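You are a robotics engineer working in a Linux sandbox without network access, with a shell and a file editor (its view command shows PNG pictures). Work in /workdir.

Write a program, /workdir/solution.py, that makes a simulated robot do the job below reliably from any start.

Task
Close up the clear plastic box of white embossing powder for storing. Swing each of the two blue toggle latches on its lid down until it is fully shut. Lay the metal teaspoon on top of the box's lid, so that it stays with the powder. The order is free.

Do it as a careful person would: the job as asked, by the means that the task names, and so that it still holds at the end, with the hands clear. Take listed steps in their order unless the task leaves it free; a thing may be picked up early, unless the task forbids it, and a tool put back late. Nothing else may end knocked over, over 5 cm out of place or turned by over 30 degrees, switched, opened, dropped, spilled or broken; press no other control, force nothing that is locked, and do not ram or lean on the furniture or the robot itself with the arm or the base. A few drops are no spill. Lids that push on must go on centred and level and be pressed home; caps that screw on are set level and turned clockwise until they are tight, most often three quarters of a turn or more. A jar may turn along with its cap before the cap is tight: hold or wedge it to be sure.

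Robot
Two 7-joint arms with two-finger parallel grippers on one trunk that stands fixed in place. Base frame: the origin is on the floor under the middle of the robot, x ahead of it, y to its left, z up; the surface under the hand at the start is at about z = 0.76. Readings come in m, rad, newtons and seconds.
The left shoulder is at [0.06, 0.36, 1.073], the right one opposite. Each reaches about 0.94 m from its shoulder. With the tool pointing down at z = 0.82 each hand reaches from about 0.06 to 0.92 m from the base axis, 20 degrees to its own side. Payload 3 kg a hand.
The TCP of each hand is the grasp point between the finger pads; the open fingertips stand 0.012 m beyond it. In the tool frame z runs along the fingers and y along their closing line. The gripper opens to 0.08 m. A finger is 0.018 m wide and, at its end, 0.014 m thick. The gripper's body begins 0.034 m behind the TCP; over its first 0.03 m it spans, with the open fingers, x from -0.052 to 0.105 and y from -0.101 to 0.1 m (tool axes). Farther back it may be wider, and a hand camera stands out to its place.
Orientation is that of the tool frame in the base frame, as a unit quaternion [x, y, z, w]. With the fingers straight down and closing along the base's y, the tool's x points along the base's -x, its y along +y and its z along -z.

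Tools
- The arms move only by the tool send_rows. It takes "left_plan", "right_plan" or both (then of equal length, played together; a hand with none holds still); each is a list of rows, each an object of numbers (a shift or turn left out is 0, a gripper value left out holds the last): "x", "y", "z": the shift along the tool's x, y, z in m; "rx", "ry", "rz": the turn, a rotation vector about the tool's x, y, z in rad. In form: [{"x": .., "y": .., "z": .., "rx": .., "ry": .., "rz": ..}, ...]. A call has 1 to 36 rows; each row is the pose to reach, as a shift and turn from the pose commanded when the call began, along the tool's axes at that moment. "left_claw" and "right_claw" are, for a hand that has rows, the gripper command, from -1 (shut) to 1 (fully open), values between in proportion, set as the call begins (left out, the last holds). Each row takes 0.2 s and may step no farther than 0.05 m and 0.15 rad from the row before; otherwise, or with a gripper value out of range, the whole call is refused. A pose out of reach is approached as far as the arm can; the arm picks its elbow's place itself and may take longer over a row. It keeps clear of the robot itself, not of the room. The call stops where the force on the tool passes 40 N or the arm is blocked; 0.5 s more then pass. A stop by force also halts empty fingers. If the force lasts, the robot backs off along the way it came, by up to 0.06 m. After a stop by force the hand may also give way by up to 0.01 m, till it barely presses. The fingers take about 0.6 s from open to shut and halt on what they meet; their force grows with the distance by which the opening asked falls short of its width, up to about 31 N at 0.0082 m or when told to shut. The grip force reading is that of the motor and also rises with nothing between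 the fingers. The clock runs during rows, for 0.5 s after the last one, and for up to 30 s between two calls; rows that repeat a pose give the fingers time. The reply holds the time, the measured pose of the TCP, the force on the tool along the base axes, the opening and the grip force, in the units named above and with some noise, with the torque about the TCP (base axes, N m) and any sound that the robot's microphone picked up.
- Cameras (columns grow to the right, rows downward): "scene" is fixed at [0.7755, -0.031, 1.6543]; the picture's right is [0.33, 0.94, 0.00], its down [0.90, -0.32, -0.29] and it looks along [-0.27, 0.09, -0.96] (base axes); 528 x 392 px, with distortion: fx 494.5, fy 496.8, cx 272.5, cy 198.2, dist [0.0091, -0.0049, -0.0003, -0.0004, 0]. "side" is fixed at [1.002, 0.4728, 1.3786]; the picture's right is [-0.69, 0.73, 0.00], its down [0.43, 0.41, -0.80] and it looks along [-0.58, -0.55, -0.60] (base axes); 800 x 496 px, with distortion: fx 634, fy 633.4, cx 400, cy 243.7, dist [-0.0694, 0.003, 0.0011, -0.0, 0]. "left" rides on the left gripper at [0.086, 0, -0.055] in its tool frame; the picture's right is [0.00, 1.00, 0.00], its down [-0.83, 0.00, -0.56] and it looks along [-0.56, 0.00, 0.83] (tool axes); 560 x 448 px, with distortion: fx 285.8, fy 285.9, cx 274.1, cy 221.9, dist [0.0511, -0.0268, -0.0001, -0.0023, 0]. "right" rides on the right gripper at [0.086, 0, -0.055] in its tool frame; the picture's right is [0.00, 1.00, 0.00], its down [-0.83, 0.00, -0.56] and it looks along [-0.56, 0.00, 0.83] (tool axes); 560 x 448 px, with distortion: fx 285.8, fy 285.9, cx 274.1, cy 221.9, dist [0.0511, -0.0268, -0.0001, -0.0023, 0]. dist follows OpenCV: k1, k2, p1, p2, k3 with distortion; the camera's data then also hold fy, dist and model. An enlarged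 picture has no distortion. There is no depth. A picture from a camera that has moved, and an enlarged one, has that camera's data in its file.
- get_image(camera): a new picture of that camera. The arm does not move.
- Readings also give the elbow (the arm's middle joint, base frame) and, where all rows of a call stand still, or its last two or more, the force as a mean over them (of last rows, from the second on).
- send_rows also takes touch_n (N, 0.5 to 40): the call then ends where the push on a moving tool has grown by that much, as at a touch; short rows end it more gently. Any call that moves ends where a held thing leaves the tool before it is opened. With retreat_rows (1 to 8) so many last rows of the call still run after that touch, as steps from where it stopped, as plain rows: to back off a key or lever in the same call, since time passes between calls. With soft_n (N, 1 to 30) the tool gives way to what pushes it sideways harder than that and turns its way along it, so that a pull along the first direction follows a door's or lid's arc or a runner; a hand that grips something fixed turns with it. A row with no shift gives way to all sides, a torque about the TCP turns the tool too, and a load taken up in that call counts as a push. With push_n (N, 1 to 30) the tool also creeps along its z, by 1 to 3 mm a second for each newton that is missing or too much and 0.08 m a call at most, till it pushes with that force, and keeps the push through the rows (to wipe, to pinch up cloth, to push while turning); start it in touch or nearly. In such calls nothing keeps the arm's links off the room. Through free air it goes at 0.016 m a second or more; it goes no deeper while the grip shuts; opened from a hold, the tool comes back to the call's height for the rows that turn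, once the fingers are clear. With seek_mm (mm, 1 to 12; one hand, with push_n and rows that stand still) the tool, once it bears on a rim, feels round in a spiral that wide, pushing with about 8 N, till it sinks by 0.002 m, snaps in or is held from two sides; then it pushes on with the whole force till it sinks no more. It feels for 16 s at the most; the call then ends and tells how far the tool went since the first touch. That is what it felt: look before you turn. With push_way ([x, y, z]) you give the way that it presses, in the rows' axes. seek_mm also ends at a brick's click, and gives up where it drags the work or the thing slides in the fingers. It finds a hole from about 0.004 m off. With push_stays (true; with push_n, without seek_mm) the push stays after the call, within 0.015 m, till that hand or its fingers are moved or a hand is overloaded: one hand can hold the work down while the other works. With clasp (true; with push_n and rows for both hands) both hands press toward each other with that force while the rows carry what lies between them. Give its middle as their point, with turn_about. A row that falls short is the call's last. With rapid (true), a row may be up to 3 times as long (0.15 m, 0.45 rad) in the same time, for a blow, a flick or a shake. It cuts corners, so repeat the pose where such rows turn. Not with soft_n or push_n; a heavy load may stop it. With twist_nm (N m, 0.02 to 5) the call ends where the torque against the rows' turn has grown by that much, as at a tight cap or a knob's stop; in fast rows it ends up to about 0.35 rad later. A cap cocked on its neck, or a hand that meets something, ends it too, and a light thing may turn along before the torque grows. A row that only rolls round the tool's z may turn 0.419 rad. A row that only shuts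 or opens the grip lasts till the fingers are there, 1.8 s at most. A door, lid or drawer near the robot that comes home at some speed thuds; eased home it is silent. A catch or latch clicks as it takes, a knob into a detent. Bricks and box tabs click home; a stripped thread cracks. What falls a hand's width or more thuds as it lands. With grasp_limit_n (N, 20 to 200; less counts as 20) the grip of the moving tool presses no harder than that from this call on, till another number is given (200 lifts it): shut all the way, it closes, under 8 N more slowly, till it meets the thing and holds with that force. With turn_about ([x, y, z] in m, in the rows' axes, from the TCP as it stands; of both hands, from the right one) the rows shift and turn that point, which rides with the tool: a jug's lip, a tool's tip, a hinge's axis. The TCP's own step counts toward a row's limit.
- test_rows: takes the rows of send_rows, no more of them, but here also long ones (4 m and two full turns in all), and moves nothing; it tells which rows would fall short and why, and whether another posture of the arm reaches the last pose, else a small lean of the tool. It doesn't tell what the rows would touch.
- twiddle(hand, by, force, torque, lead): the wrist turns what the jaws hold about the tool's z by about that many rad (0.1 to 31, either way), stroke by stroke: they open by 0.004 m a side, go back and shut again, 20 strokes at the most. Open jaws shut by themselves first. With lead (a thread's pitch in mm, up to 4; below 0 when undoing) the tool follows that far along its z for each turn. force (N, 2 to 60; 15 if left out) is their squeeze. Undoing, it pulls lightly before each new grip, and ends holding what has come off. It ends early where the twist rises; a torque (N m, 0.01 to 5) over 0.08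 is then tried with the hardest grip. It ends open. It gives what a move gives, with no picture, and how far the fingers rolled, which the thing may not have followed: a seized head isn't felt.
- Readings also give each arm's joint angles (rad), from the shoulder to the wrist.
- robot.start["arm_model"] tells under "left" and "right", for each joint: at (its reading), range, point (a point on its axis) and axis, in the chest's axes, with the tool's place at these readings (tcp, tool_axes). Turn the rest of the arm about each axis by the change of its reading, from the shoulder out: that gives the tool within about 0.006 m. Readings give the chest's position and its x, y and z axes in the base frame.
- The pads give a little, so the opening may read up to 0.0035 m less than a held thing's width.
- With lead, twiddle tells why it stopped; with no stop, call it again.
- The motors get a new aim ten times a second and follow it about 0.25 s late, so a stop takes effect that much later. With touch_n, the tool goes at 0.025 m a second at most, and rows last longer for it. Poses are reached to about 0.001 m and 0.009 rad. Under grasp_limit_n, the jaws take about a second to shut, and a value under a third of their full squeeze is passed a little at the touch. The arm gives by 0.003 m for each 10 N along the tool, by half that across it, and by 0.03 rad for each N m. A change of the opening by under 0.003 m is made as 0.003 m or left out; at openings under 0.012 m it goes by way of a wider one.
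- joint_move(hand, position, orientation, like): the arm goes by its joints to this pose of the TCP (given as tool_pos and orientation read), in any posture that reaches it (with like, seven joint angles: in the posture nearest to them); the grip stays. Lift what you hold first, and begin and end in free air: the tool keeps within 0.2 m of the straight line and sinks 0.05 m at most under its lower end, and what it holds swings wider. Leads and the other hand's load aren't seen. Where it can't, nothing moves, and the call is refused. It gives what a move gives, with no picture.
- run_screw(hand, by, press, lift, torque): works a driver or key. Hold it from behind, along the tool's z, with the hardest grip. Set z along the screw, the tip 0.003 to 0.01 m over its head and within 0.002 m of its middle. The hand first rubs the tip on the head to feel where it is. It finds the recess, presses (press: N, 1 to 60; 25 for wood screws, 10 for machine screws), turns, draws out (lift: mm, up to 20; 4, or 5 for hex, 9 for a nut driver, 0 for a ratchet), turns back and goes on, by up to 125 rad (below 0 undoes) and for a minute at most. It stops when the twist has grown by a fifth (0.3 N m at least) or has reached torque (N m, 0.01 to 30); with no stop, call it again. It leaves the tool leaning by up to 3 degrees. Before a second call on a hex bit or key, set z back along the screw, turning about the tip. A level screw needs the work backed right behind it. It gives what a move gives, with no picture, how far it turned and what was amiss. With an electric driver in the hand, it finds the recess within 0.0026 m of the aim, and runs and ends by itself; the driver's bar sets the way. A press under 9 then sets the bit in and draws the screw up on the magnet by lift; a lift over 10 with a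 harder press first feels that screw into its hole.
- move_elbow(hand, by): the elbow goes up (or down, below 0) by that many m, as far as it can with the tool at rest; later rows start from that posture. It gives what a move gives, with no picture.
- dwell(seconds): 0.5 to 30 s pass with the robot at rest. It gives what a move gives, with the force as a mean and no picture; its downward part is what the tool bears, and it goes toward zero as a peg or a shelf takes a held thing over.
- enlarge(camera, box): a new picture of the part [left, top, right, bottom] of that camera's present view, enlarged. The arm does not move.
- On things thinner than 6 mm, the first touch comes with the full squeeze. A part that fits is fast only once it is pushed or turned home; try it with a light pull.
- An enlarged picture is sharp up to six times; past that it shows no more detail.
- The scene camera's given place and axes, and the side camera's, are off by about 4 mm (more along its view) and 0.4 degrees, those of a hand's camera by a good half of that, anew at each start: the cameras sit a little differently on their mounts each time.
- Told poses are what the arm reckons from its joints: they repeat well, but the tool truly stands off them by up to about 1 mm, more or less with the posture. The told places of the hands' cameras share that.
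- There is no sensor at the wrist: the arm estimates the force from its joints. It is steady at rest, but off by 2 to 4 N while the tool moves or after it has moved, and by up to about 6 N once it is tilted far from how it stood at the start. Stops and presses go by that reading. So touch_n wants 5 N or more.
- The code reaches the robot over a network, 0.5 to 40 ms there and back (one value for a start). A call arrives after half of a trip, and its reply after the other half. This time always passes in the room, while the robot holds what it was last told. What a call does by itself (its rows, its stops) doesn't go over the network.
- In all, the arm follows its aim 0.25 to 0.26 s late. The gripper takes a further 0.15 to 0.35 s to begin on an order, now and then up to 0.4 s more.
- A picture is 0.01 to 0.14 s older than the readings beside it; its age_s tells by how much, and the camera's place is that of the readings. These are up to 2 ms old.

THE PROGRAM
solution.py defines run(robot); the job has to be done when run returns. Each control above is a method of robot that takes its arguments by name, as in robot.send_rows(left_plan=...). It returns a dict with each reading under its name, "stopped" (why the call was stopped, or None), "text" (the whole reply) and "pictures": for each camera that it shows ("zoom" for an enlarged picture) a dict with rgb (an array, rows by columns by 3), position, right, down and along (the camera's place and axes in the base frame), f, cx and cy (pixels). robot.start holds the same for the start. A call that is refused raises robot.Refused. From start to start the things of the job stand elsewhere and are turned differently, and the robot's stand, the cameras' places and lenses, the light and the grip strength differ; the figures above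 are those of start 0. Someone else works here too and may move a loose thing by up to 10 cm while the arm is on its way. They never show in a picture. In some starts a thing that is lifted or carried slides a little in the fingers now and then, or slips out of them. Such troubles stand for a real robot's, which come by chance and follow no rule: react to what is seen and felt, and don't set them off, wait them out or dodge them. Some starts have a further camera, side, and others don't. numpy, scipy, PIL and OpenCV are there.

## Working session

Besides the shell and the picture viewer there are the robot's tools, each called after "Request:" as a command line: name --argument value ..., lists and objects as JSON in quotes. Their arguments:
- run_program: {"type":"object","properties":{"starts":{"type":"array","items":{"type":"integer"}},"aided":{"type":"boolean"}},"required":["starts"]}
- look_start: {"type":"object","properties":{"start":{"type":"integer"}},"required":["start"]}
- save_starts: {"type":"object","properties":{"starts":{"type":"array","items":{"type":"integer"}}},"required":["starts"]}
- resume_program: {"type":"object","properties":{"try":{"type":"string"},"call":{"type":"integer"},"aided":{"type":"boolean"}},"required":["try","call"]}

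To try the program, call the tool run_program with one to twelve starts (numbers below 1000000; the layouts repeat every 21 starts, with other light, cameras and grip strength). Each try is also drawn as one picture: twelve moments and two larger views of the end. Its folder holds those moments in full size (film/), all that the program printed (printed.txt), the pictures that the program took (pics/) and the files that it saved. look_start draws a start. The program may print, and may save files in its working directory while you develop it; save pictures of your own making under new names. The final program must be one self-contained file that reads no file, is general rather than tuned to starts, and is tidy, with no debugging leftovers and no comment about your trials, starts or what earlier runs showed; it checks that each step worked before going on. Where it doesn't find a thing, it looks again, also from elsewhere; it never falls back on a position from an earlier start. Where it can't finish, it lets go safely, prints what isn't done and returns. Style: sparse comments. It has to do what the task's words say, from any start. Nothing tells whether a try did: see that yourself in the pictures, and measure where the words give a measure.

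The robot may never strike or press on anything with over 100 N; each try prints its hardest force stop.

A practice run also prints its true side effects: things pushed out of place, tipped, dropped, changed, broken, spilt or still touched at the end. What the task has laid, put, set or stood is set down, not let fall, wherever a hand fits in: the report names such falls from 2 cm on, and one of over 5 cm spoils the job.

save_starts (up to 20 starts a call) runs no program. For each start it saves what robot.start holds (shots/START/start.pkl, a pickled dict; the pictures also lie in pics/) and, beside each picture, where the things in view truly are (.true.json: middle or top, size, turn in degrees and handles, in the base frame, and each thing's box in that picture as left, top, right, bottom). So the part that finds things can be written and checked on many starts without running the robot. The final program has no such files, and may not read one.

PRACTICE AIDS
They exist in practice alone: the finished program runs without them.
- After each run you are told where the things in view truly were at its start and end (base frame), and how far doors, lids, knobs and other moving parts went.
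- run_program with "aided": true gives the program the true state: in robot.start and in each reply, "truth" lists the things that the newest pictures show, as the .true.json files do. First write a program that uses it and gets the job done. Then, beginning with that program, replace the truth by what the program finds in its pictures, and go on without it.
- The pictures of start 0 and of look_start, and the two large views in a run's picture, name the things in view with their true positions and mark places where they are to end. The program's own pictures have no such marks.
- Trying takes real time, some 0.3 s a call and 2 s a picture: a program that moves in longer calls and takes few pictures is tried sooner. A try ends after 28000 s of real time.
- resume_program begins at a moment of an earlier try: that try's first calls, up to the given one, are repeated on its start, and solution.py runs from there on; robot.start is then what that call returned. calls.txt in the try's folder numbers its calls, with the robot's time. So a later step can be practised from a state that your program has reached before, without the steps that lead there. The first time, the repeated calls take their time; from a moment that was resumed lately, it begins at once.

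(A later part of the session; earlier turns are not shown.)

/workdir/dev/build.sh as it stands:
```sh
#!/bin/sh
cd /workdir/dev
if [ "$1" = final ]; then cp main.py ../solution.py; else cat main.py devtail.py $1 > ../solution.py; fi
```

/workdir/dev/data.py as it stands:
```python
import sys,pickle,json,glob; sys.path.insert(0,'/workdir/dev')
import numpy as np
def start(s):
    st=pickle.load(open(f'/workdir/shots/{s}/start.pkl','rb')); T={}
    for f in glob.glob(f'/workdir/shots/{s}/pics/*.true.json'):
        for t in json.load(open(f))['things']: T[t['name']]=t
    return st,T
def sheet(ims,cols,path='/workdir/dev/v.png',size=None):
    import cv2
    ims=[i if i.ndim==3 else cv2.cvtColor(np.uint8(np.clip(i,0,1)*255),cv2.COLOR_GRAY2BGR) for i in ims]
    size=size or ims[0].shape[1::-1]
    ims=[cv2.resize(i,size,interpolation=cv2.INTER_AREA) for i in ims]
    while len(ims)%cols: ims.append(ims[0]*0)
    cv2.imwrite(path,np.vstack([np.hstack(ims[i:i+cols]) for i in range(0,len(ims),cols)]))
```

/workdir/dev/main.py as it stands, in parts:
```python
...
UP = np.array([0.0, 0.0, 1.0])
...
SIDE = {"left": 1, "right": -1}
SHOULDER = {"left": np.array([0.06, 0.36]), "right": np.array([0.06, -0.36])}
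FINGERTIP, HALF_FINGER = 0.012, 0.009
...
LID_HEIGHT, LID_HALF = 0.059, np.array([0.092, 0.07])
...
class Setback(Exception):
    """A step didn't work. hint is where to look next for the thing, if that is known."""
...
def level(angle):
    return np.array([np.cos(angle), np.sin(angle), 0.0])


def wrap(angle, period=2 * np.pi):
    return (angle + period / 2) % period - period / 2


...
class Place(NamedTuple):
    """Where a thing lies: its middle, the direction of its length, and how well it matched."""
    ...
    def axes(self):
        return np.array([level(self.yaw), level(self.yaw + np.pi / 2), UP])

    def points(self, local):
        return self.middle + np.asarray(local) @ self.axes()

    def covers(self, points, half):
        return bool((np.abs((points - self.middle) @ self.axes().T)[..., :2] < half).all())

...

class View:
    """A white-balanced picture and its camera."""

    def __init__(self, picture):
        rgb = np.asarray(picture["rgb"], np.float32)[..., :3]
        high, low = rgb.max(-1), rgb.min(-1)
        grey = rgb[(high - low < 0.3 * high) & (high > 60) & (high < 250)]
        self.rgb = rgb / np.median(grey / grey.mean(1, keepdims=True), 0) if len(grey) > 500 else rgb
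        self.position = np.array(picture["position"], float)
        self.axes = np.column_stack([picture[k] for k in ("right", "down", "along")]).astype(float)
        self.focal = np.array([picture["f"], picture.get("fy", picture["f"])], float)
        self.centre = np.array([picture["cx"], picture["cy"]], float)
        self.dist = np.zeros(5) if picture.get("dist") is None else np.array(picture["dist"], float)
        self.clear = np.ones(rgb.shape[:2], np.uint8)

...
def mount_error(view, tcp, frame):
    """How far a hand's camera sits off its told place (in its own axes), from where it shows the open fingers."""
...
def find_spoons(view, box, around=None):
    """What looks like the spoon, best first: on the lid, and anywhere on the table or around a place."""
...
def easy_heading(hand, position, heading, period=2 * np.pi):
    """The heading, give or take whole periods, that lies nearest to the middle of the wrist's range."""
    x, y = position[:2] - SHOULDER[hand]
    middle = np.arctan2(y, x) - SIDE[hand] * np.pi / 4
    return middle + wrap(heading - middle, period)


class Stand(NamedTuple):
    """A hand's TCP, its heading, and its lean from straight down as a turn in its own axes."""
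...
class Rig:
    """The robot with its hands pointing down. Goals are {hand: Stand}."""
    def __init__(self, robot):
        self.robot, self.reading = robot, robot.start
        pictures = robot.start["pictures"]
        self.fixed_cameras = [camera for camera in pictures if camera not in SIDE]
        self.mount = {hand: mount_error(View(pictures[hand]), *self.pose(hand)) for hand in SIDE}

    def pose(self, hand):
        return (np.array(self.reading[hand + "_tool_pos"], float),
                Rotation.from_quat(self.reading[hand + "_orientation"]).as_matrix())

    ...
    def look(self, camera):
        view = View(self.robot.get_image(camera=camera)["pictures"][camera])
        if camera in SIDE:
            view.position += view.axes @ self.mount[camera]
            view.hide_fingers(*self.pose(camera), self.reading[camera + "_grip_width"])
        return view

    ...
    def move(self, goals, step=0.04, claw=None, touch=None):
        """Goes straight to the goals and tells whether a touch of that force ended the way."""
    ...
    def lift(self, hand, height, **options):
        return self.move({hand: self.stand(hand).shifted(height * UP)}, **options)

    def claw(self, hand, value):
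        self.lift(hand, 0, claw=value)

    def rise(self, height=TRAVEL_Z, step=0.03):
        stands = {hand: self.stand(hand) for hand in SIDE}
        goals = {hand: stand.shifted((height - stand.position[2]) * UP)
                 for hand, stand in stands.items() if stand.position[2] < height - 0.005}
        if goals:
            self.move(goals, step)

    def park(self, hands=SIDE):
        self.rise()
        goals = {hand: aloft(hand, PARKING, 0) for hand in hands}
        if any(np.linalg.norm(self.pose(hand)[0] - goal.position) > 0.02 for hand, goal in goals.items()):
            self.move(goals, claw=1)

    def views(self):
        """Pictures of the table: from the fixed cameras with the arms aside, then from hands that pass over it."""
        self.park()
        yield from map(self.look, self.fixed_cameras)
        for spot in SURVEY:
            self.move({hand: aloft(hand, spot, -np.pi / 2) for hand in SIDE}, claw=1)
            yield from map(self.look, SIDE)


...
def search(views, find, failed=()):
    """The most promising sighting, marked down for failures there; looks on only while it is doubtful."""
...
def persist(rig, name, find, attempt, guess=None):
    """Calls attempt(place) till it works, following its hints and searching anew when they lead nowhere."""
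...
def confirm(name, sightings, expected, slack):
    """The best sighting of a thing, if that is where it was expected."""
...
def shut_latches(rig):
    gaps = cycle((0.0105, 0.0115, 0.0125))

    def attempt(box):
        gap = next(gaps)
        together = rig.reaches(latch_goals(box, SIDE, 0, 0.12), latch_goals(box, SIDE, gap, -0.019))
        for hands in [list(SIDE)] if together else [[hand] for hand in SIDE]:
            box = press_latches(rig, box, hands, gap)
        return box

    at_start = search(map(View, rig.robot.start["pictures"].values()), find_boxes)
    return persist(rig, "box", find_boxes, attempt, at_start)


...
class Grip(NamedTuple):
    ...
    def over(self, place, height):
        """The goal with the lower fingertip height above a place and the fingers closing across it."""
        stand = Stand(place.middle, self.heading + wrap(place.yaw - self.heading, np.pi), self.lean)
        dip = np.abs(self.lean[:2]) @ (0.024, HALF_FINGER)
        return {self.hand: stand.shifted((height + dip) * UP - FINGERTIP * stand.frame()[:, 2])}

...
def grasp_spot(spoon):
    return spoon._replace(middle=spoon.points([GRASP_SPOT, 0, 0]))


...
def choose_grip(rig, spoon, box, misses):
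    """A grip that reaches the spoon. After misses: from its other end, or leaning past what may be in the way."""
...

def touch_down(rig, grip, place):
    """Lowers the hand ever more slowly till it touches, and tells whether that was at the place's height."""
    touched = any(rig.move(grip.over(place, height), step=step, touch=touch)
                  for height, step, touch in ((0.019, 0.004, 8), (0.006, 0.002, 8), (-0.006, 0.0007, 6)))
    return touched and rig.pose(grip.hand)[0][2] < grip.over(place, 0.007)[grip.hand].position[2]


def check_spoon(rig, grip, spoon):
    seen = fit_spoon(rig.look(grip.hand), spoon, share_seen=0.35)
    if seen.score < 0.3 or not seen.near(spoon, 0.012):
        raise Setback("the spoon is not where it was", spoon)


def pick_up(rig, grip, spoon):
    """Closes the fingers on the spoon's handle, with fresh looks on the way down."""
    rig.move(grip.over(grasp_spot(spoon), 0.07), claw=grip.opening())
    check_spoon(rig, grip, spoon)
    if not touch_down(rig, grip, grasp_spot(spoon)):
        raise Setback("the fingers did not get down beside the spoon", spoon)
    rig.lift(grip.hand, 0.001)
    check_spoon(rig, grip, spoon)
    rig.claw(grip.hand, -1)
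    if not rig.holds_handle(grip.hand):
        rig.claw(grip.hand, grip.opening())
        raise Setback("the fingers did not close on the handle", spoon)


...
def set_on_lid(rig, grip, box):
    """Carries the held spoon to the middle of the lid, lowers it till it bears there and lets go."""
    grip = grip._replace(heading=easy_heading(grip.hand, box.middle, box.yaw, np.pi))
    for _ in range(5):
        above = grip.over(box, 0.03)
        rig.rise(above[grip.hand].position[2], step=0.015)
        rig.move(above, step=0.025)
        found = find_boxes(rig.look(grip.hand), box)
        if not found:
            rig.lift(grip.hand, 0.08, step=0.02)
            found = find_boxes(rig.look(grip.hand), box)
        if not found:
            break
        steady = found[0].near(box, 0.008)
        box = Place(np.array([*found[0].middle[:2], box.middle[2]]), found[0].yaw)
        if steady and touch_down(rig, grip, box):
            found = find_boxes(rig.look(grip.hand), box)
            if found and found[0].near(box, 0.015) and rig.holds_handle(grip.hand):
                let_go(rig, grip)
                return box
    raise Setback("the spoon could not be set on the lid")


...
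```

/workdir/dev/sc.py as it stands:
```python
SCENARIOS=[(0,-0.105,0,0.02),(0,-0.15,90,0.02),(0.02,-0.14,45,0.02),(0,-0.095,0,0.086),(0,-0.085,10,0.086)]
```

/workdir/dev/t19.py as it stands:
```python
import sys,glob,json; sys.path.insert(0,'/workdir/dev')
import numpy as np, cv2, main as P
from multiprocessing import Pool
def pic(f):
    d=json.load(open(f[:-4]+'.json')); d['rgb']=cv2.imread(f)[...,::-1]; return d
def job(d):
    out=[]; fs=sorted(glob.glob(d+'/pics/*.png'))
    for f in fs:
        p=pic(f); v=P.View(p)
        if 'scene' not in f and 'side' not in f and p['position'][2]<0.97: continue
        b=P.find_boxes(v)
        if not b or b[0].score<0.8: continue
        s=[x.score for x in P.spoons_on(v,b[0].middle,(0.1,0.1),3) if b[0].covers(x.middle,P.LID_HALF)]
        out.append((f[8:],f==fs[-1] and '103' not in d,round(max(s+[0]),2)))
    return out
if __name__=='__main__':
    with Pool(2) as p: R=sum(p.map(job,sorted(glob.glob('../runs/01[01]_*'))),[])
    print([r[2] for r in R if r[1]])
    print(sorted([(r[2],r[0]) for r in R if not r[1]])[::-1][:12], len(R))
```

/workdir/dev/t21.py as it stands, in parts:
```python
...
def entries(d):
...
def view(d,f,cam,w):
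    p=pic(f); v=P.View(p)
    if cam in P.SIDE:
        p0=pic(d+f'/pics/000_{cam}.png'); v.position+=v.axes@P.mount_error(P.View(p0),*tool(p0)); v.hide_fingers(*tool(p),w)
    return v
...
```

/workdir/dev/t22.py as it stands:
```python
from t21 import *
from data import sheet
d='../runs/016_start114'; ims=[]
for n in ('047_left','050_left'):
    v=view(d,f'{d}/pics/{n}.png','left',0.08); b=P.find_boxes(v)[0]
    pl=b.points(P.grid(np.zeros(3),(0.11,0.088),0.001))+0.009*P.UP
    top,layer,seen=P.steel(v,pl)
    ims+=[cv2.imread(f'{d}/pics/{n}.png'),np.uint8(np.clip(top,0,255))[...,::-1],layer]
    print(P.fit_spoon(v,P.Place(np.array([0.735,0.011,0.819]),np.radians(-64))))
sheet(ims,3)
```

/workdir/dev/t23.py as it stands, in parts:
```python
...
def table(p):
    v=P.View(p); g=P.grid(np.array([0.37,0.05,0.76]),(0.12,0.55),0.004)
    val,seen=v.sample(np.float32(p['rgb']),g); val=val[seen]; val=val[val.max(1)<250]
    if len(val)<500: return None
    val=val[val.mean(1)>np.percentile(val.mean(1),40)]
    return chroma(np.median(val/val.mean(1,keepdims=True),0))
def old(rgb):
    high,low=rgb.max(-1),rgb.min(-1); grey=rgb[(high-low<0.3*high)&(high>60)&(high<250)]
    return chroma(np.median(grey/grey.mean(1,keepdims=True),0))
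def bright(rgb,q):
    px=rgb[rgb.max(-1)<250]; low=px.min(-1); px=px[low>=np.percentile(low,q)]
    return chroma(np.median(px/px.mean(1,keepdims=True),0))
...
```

```bash
cd /workdir; grep -B12 "did not close" runs/015_start4/log.txt | cut -c1-150; grep "'step': 0.0007" runs/015_start4/log.txt | cut -c1-110 | head -24; cd dev; cat > t24.py <<'EOF'
from t23 import *
def job(s):
    st,_=start(s); out=[]
    for cam,p in st['pictures'].items():
        t=table(p)
        if t is None: continue
        r=np.float32(p['rgb']); out.append((s,cam,t,[old(r)-t]+[bright(r,q)-t for q in (50,60,70)],(r.max(-1)>=250).mean()))
    return out
with Pool(2) as p: R=sum(p.map(job,range(61)),[])
E=np.array([r[3] for r in R]); print(len(E)); print(np.percentile(np.abs(E).max(-1),[50,90,99,100],axis=0).T); print(np.percentile([r[2] for r in R],[0,50,100],axis=0).T, max(r[4] for r in R))
EOF
python t24.py
```

```text
  find_spoons (0.5613 -0.1128 0.7600 -17.4 s0.86) 0.8s
move t=216.1 {'claw': -0.5} r [ 0.5559 -0.1132  0.8452] err [-0.1 -0.8  0.1] w0.0203 F[0.5 1.  1.3]  
look right
  fit_spoon (0.5618 -0.1126 0.7600 -17.5 s0.83) 0.0s
move t=219.3 {'step': 0.004, 'touch': 8} r [ 0.5566 -0.1115  0.7939] err [ 0.6  0.9 -0.2] w0.0203 F[ 0.5 -0.4  0.6]  
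move t=221.2 {'step': 0.002, 'touch': 8} r [ 0.5556 -0.1131  0.7811] err [-0.4 -0.7 -0. ] w0.0203 F[1.  0.8 0.6]  
move t=223.8 {'step': 0.0007, 'touch': 6} r [ 0.5561 -0.1123  0.7783] err [0.1 0.1 9.2] w0.0203 F[1.4 0.3 1.4] stopped in row 11 (right hand): the for
move t=224.6 {} r [ 0.5559 -0.1125  0.7795] err [-0.2 -0.2  0.2] w0.0203 F[1.7 1.1 0.3]  
look right
  fit_spoon (0.5608 -0.1112 0.7600 -15.6 s0.56) 0.1s
move t=225.8 {'claw': -1} r [ 0.556  -0.1118  0.7816] err [0.1 0.7 2.1] w0.0018 F[0.8 1.3 4.8]  
move t=227.1 {'claw': -0.5} r [ 0.556  -0.1119  0.7816] err [ 0.  -0.1  0. ] w0.0197 F[1.6 0.8 0. ]  
SETBACK the fingers did not close on the handle
move t=36.6 {'step': 0.0007, 'touch': 6} l [ 0.3242 -0.0669  0.7726] err [ 0.  -0.1  6.6] w0.0400 F[ 0.2 -0.2 
move t=61.1 {'step': 0.0007, 'touch': 6} r [0.2975 0.0191 0.7724] err [-0.2 -0.2  6.4] w0.0400 F[0.  0.7 1. ] 
move t=93.2 {'step': 0.0007, 'touch': 6} r [ 0.5825 -0.0798  0.7805] err [-0.2 -0.3  9.1] w0.0203 F[0.9 0.4 0.
move t=104.6 {'step': 0.0007, 'touch': 6} r [ 0.6771 -0.0329  0.8373] err [0.1 0.3 7.8] w0.0050 F[-0.1  1.   0
move t=127.3 {'step': 0.0007, 'touch': 6} r [ 0.681  -0.0347  0.8309] err [-0.1  0.4  6.8] w0.0400 F[1.  0.8 0
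move t=156.2 {'step': 0.0007, 'touch': 6} r [ 0.543  -0.0976  0.7764] err [-0.  -0.3  9.2] w0.0202 F[1.1 0.7 1
move t=168.5 {'step': 0.0007, 'touch': 6} r [ 0.6806 -0.0334  0.8346] err [ 0.5 -0.   9.2] w0.0053 F[0.4 0.8 0
move t=192.3 {'step': 0.0007, 'touch': 6} r [ 0.6804 -0.0328  0.8309] err [0.3 0.1 6.8] w0.0398 F[0.5 0.7 1.2]
move t=223.8 {'step': 0.0007, 'touch': 6} r [ 0.5561 -0.1123  0.7783] err [0.1 0.1 9.2] w0.0203 F[1.4 0.3 1.4]
move t=245.5 {'step': 0.0007, 'touch': 6} r [ 0.5545 -0.1157  0.7788] err [ 0.1 -0.   9.4] w0.0195 F[0.8 0.3 1
move t=256.9 {'step': 0.0007, 'touch': 6} r [ 0.6787 -0.0311  0.8355] err [0.9 0.7 7.9] w0.0048 F[1.7 0.2 2.4]
move t=279.1 {'step': 0.0007, 'touch': 6} r [ 0.6733 -0.0315  0.8309] err [ 0.2 -0.3  6.8] w0.0400 F[ 0.3  0.3
move t=305.4 {'step': 0.0007, 'touch': 6} r [ 0.5934 -0.0792  0.781 ] err [-0.7 -0.3  9.4] w0.0202 F[1.1 0.1 1
move t=316.4 {'step': 0.0007, 'touch': 6} r [ 0.6772 -0.0332  0.8377] err [ 0.3 -0.2  7.9] w0.0051 F[0.1 1.  1
move t=338.7 {'step': 0.0007, 'touch': 6} r [ 0.6775 -0.0287  0.8307] err [-0.1  0.1  6.6] w0.0400 F[0.8 1.5 2
192
[[0.002 0.005 0.007 0.011]
 [0.002 0.004 0.006 0.007]
 [0.002 0.005 0.007 0.009]
 [0.002 0.006 0.017 0.021]]
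[[-0.082  0.018  0.126]
 [-0.149 -0.045  0.031]] 0.17051977040816327
```

```bash
cd /workdir/dev; python - <<'EOF'
s=open('main.py').read()
old=s[s.index('class View:'):s.index('        self.position = np.array(picture["position"], float)')]
new='''def colour_cast(picture):
    """The tint of a picture that mostly shows the white table."""
    pixels = np.asarray(picture["rgb"], np.float32)[..., :3].reshape(-1, 3)
    pixels = pixels[pixels.max(1) < 250] + 1
    light = pixels[pixels.min(1) >= np.median(pixels.min(1))]
    return np.median(light / light.mean(1, keepdims=True), 0)


class View:
    """A white-balanced picture and its camera."""

    def __init__(self, picture, cast):
        self.rgb = np.asarray(picture["rgb"], np.float32)[..., :3] / cast
'''
s=s.replace(old,new).replace("self.clear = np.ones(rgb.shape[:2], np.uint8)","self.clear = np.ones(self.rgb.shape[:2], np.uint8)")
s=s.replace('''        self.fixed_cameras = [camera for camera in pictures if camera not in SIDE]
        self.mount = {hand: mount_error(View(pictures[hand]), *self.pose(hand)) for hand in SIDE}
''','''        self.casts = {camera: colour_cast(picture) for camera, picture in pictures.items()}
        self.first_views = {camera: View(picture, self.casts[camera]) for camera, picture in pictures.items()}
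        self.mount = {hand: mount_error(self.first_views[hand], *self.pose(hand)) for hand in SIDE}
''')
s=s.replace('view = View(self.robot.get_image(camera=camera)["pictures"][camera])','view = View(self.robot.get_image(camera=camera)["pictures"][camera], self.casts[camera])')
s=s.replace('yield from map(self.look, self.fixed_cameras)','yield from (self.look(camera) for camera in self.casts if camera not in SIDE)')
s=s.replace('''    at_start = search(map(View, rig.robot.start["pictures"].values()), find_boxes)
    return persist(rig, "box", find_boxes, attempt, at_start)''','''    return persist(rig, "box", find_boxes, attempt, search(rig.first_views.values(), find_boxes))''')

old=s[s.index('def touch_down('):s.index('def check_spoon(')]
new='''def lower(rig, grip, place, lowest):
    """Lowers the hand ever more slowly, to that height over a place or till it touches; tells the height reached."""
    for height, step, touch in ((0.019, 0.004, 8), (0.006, 0.002, 8), (lowest, 0.0007, 6)):
        if rig.move(grip.over(place, height), step=step, touch=touch):
            break
    return rig.pose(grip.hand)[0][2] - grip.over(place, 0)[grip.hand].position[2]


'''
s=s.replace(old,new)
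s=s.replace('''    if not touch_down(rig, grip, grasp_spot(spoon)):
        raise Setback("the fingers did not get down beside the spoon", spoon)
    rig.lift(grip.hand, 0.001)
''','''    if lower(rig, grip, grasp_spot(spoon), 0.0015) > 0.007:
        raise Setback("the fingers did not get down beside the spoon", spoon)
''')
s=s.replace("if steady and touch_down(rig, grip, box):","if steady and abs(lower(rig, grip, box, -0.01)) < 0.007:")
s=s.replace("    touch_down(rig, grip, grasp_spot(spoon))\n","    lower(rig, grip, grasp_spot(spoon), 0.0015)\n")
open('main.py','w').write(s)

s=open('t21.py').read()
s=s.replace("p=pic(f); v=P.View(p)","p=pic(f); c=P.colour_cast(pic(d+f'/pics/000_{cam}.png')); v=P.View(p,c)").replace("P.View(p0)","P.View(p0,c)")
open('t21.py','w').write(s)
EOF
python t22.py; python - <<'EOF'
import sys; sys.path.insert(0,'/workdir/dev')
from t21 import *
E=entries('../runs/015_start4')
L=open('../runs/015_start4/log.txt').read(); k=L.rindex('--- lay'); n=L[:k].count('\nlook')
for e in E[n:n+16]: print(e[0][-14:],e[2],e[3][:110])
EOF
```

```text
Place(middle=array([0.73395624, 0.01213951, 0.819     ]), yaw=np.float64(-1.1165320601422573), score=np.float64(0.7213520269782123))
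Place(middle=array([0.73362369, 0.0109096 , 0.819     ]), yaw=np.float64(-1.117730230327219), score=np.float64(0.7308021591413606))
/271_scene.png 0.08   find_spoons  2.0s
s/273_side.png 0.08   find_spoons (0.6287 -0.0383 0.8181 -66.7 s0.68) 2.1s
s/275_left.png 0.08   find_spoons  2.0s
/276_right.png 0.08   find_spoons  2.1s
s/278_left.png 0.08   find_spoons  2.2s
/279_right.png 0.08   find_spoons  2.0s
s/282_left.png 0.08   find_spoons  2.2s
/283_right.png 0.08   find_spoons (0.6834 -0.0606 0.8181 -149.2 s0.64) 2.0s
s/285_left.png 0.08   find_spoons  2.0s
/286_right.png 0.08   find_spoons  2.0s
/290_right.png 0.08   find_spoons  0.8s
/293_scene.png 0.08   find_spoons  1.9s
s/294_side.png 0.08   find_spoons (0.6292 -0.0392 0.8181 -66.8 s0.68) 2.2s
s/296_left.png 0.08   find_spoons  2.1s
/297_right.png 0.08   find_spoons  2.0s
s/299_left.png 0.08   find_spoons  2.1s
```

```bash
cd /workdir/dev; P=../runs/015_start4/pics; python - <<'EOF'
import cv2,sys
sys.path.insert(0,'.')
from data import sheet
P='../runs/015_start4/pics/'
ims=[cv2.resize(cv2.imread(P+'271_scene.png')[60:260,180:430],(560,448))]+[cv2.imread(P+n) for n in ('278_left.png','279_right.png','282_left.png','283_right.png','290_right.png')]
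sheet(ims,3)
EOF
```

```text
(no output)
```

View /workdir/dev/v.png

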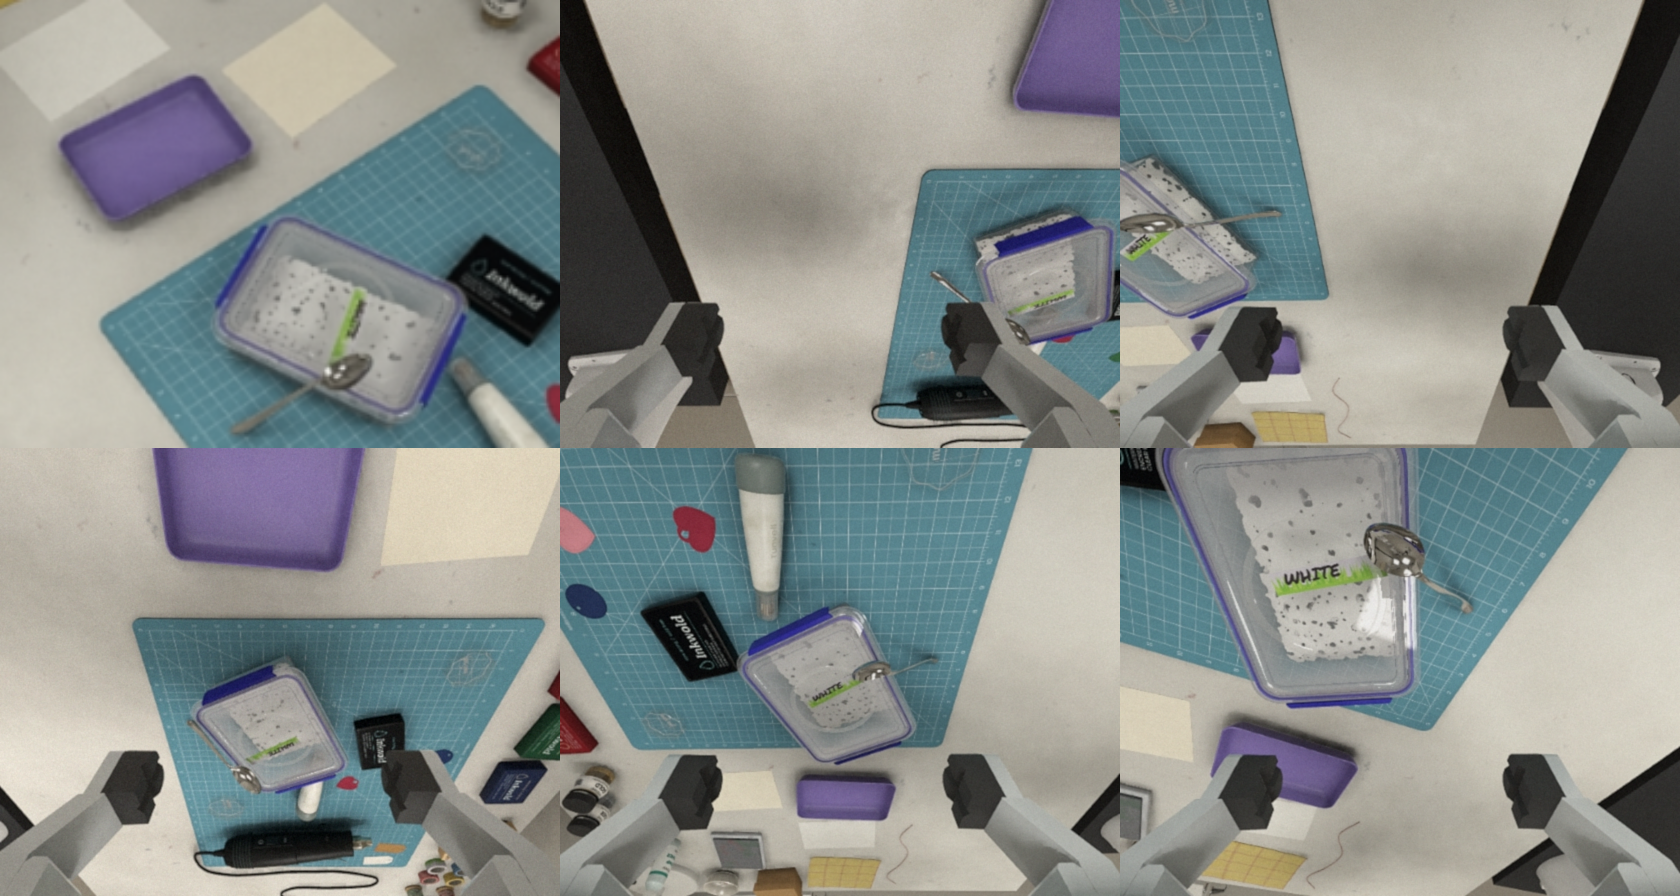

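```bash
cd /workdir/dev; cat > prop.py <<'EOF'

import pickle
def _sp(robot, box, tag=None):
    r = robot.get_image(camera="scene"); t = {x["name"]: x for x in r["truth"]}; s = t.get("teaspoon")
    if s is None: return None, "unseen"
    if tag: pickle.dump((r["pictures"]["scene"], robot.start["pictures"]["scene"], s, tuple(box)), open(tag + ".pkl", "wb"))
    c = np.array(s["centre"]); loc = box.axes() @ (c - box.middle)
    return s, "%s z%.3f yaw %.0f tilt %s" % (np.round(loc[:2], 3), c[2], np.degrees(wrap(np.radians(s["yaw"]) - box.yaw, np.pi)), s.get("tilt"))
def nudge(rig, box, spoon):
    outward = max((level(spoon.yaw), -level(spoon.yaw)), key=lambda way: way @ (spoon.middle - box.middle))
    line = spoon.middle + np.arange(-0.1, 0.1, 0.002)[:, None] * outward
    edge = next(p for p in line[::-1] if box.covers(p, LID_HALF)); edge[2] = box.middle[2]
    hand = min(SIDE, key=lambda hand: np.linalg.norm(edge[:2] - SHOULDER[hand]))
    heading = easy_heading(hand, edge, spoon.yaw, np.pi)
    at = lambda d, h: {hand: Stand(edge + d * outward + (h + FINGERTIP) * UP, heading)}
    rig.move(at(-0.075, 0.07), claw=-1)
    rig.move(at(-0.075, 0.003), step=0.004, touch=8)
    rig.move(at(0.015, 0.003), step=0.004, touch=8)
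def run(robot):
    rig = Rig(robot); box = shut_latches(rig); box = box._replace(yaw=wrap(box.yaw, np.pi))
    rng = np.random.default_rng(int(abs(robot.start["left_tool_pos"][0]) * 1e4)); rig.park()
    for n in range(TRIALS):
        lx, e, dyaw = rng.uniform(-0.04, 0.04), rng.uniform(0.0, 0.03), rng.uniform(-DY, DY)
        print("=== scenario", n, file=_log)
        count = [0]
        def att(guess):
            count[0] += 1
            if count[0] > 6: raise RuntimeError("no pick")
            grip = choose_grip(rig, guess, box, count[0] - 1)
            rig.move(grip.over(guess, 0.12), claw=1)
            spoon = confirm("spoon", find_spoons(rig.look(grip.hand), box, guess), guess, 0.03)
            pick_up(rig, grip, spoon); return grip
        s, _ = _sp(robot, box); c = np.array(s["centre"]); c[2] = box.middle[2] if c[2] > 0.8 else 0.76
        grip = persist(rig, "spoon", lambda v: find_spoons(v, box), att, Place(c, np.radians(s["yaw"])))
        p = box.points([lx, -0.07 - e, 0]); t = Place(p, box.yaw + np.radians(dyaw))
        grip = grip._replace(heading=easy_heading(grip.hand, p, t.yaw, np.pi))
        try:
            rig.rise(0.862); rig.move(grip.over(t, 0.03), step=0.025)
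        except Setback: pass
        rig.claw(grip.hand, -0.5); rig.park()
        s, text = _sp(robot, box, "d%d" % n); print("drop e=%.3f yaw %.0f ->" % (e, dyaw), text)
        for k in range(3):
            if not 0.778 < s["centre"][2] < 0.822: break
            nudge(rig, box, Place(np.array(s["centre"]), np.radians(s["yaw"]))); rig.park()
            s, text = _sp(robot, box); print("   nudged ->", text)
EOF
echo "TRIALS=8; DY=25" > sc.py; ./build.sh "sc.py prop.py"
```

```text
(no output)
```

Request:
run_program --starts '[5,7]' --aided true

```text
start 5: the program crashed; ended at 151 s after 100 calls; force stops 0; side effects: teaspoon was let fall 3 cm into its place; picture: runs/017_start5/film.png
truly, at the start (base frame, m): right powder box latch middle [0.724, -0.069, 0.821], turned to 100.0 degrees (shut 0.0, open 100.0); left powder box latch middle [0.637, 0.103, 0.821], turned to 100.0 degrees (shut 0.0, open 100.0); teaspoon middle [0.34, -0.038, 0.767], turned -123.0 degrees; powder box lid middle [0.681, 0.017, 0.815], turned -63.0 degrees; large clear stamp middle [0.595, -0.205, 0.769], turned -82.0 degrees; heat tool switch middle [0.678, -0.277, 0.792], turned to -0.0 degrees (shut 0.0, open -22.0); heat tool middle [0.712, -0.3, 0.792], turned 10.0 degrees; anti-static powder brush middle [0.742, -0.131, 0.778], turned 13.0 degrees; craft mat middle [0.75, -0.15, 0.761], turned -90.0 degrees; wire stand middle [0.777, -0.289, 0.773], turned to -0.0 degrees (shut 0.0, open 62.0); cross-lock tweezers middle [0.757, -0.391, 0.77], turned -6.0 degrees; tweezer arm middle [0.739, -0.397, 0.768], turned to -0.0 degrees (shut 0.0, open 4.0); brush cap middle [0.748, -0.077, 0.774], turned 13.0 degrees; powder tray middle [0.665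, 0.27, 0.77], turned -4.0 degrees; embossing powder box middle [0.681, 0.017, 0.789], turned -63.0 degrees; heart tag middle [0.803, -0.144, 0.763], turned -69.0 degrees
truly, at the end (base frame, m): right powder box latch middle [0.724, -0.065, 0.811], turned to -0.0 degrees (shut 0.0, open 100.0); left powder box latch middle [0.641, 0.101, 0.811], turned to -0.0 degrees (shut 0.0, open 100.0); teaspoon middle [0.599, -0.01, 0.77], turned -49.0 degrees; powder box lid middle [0.683, 0.018, 0.815], turned -64.0 degrees; embossing powder box middle [0.683, 0.018, 0.789], turned -64.0 degrees; brush cap middle [0.748, -0.077, 0.774], turned 13.0 degrees; large clear stamp middle [0.595, -0.205, 0.769], turned -82.0 degrees; anti-static powder brush middle [0.742, -0.131, 0.778], turned 13.0 degrees; craft mat middle [0.75, -0.15, 0.761], turned -90.0 degrees; piece of twine middle [0.541, 0.518, 0.761]; ink pad lid middle [0.833, -0.035, 0.775], turned -76.0 degrees; watermark ink pad middle [0.833, -0.035, 0.77], turned -76.0 degrees; heart tag middle [0.803, -0.144, 0.763], turned -69.0 degrees; heat tool switch middle [0.678, -0.277, 0.792], turned to -0.0 degrees (shut 0.0, open -22.0); scrap paper middle [0.675, 0.42, 0.76], its own corners [[0.598, 0.468, 0.76], [0.604, 0.364, 0.76], [0.752, 0.371, 0.76], [0.746, 0.476, 0.76]], 100% lying open; dust cloth middle [0.665, 0.595, 0.761], its own corners [[0.592, 0.68, 0.761], [0.579, 0.523, 0.764], [0.735, 0.509, 0.764], [0.749, 0.667, 0.762]], 100% lying open
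truly, parts that move: right powder box latch turns from 0 (shut) to 100 (open) degrees: 100 at the start, -0 to 100 on the way, -0 at the end; left powder box latch turns from 0 (shut) to 100 (open) degrees: 100 at the start, -0 to 100 on the way, -0 at the end; heat tool switch turns from 0 (shut) to -22 (open) degrees: -0 at the start, -0 to -0 on the way, -0 at the end; wire stand turns from 0 (shut) to 62 (open) degrees: -0 at the start, -0 to -0 on the way, -0 at the end; tweezer arm turns from 0 (shut) to 4 (open) degrees: -0 at the start, -0 to -0 on the way, -0 at the end
drop e=0.010 yaw 13 -> [ 0.006 -0.081] z0.805 yaw 22 tilt 42
   nudged -> [-0.012 -0.085] z0.770 yaw 15 tilt 13
Setback: the fingers did not get down beside the spoon.
Setback: the fingers did not get down beside the spoon.
Setback: the fingers did not get down beside the spoon.
Setback: the fingers did not get down beside the spoon.
Setback: the fingers did not get down beside the spoon.
Setback: the fingers did not get down beside the spoon.
Traceback (most recent call last):
  File "solution.py", line 797, in run
    grip = persist(rig, "spoon", lambda v: find_spoons(v, box), att, Place(c, np.radians(s["yaw"])))
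  File "solution.py", line 488, in persist
    return attempt(guess)
  File "solution.py", line 791, in att
    if count[0] > 6: raise RuntimeError("no pick")
                     ^^^^^^^^^^^^^^^^^^^^^^^^^^^^^
RuntimeError: no pick

start 7: the program crashed; ended at 139 s after 94 calls; force stops 0; side effects: spoon was dropped, not set down; teaspoon was let fall 8 cm into its place; picture: runs/017_start7/film.png
truly, at the start (base frame, m): right powder box latch middle [0.724, -0.069, 0.821], turned to 100.0 degrees (shut 0.0, open 100.0); left powder box latch middle [0.637, 0.104, 0.821], turned to 100.0 degrees (shut 0.0, open 100.0); teaspoon middle [0.362, 0.072, 0.767], turned 136.0 degrees; powder box lid middle [0.681, 0.017, 0.815], turned -63.0 degrees; heat tool switch middle [0.678, -0.277, 0.792], turned to -0.0 degrees (shut 0.0, open -22.0); heat tool middle [0.712, -0.3, 0.792], turned 10.0 degrees; powder tray middle [0.665, 0.27, 0.77], turned -4.0 degrees; large clear stamp middle [0.595, -0.205, 0.769], turned -82.0 degrees; cross-lock tweezers middle [0.757, -0.39, 0.77], turned -6.0 degrees; scrap paper middle [0.675, 0.42, 0.76], its own corners [[0.598, 0.469, 0.76], [0.604, 0.364, 0.76], [0.752, 0.371, 0.76], [0.746, 0.476, 0.76]], 100% lying open; wire stand middle [0.777, -0.289, 0.773], turned to -0.0 degrees (shut 0.0, open 62.0); tweezer arm middle [0.739, -0.397, 0.768], turned to -0.0 degrees (shut 0.0, open 4.0); anti-static powder brush middle [0.742, -0.131, 0.778], turned 13.0 degrees; craft mat middle [0.75, -0.15, 0.761], turned -90.0 degrees; embossing powder box middle [0.681, 0.017, 0.789], turned -63.0 degrees; piece of twine middle [0.54, 0.518, 0.761]
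truly, at the end (base frame, m): right powder box latch middle [0.724, -0.066, 0.811], turned to -0.0 degrees (shut 0.0, open 100.0); left powder box latch middle [0.642, 0.1, 0.811], turned to -0.0 degrees (shut 0.0, open 100.0); teaspoon middle [0.611, -0.004, 0.77], turned 115.0 degrees; powder box lid middle [0.683, 0.017, 0.815], turned -64.0 degrees; embossing powder box middle [0.683, 0.017, 0.789], turned -64.0 degrees; brush cap middle [0.748, -0.077, 0.774], turned 13.0 degrees; anti-static powder brush middle [0.742, -0.131, 0.778], turned 13.0 degrees; large clear stamp middle [0.595, -0.205, 0.769], turned -82.0 degrees; craft mat middle [0.75, -0.15, 0.761], turned -90.0 degrees; piece of twine middle [0.54, 0.518, 0.761]; ink pad lid middle [0.833, -0.035, 0.775], turned -76.0 degrees; watermark ink pad middle [0.833, -0.035, 0.77], turned -76.0 degrees; heart tag middle [0.803, -0.144, 0.763], turned -69.0 degrees; heat tool switch middle [0.678, -0.277, 0.792], turned to -0.0 degrees (shut 0.0, open -22.0); scrap paper middle [0.675, 0.42, 0.76], its own corners [[0.598, 0.469, 0.76], [0.604, 0.364, 0.76], [0.752, 0.371, 0.76], [0.746, 0.476, 0.76]], 100% lying open; dust cloth middle [0.665, 0.595, 0.761], its own corners [[0.592, 0.68, 0.761], [0.579, 0.523, 0.764], [0.735, 0.51, 0.764], [0.749, 0.667, 0.762]], 100% lying open
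truly, parts that move: right powder box latch turns from 0 (shut) to 100 (open) degrees: 100 at the start, -0 to 100 on the way, -0 at the end; left powder box latch turns from 0 (shut) to 100 (open) degrees: 100 at the start, -0 to 100 on the way, -0 at the end; heat tool switch turns from 0 (shut) to -22 (open) degrees: -0 at the start, -0 to -0 on the way, -0 at the end; wire stand turns from 0 (shut) to 62 (open) degrees: -0 at the start, -0 to -0 on the way, -0 at the end; tweezer arm turns from 0 (shut) to 4 (open) degrees: -0 at the start, -0 to -0 on the way, -0 at the end
drop e=0.018 yaw 19 -> [-0.014 -0.071] z0.770 yaw -2 tilt 13
Setback: the fingers did not get down beside the spoon.
Setback: the fingers did not get down beside the spoon.
Setback: the fingers did not get down beside the spoon.
Setback: the fingers did not get down beside the spoon.
Setback: the fingers did not get down beside the spoon.
Setback: the fingers did not get down beside the spoon.
Traceback (most recent call last):
  File "solution.py", line 797, in run
    grip = persist(rig, "spoon", lambda v: find_spoons(v, box), att, Place(c, np.radians(s["yaw"])))
  File "solution.py", line 488, in persist
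    return attempt(guess)
  File "solution.py", line 791, in att
    if count[0] > 6: raise RuntimeError("no pick")
                     ^^^^^^^^^^^^^^^^^^^^^^^^^^^^^
RuntimeError: no pick
```

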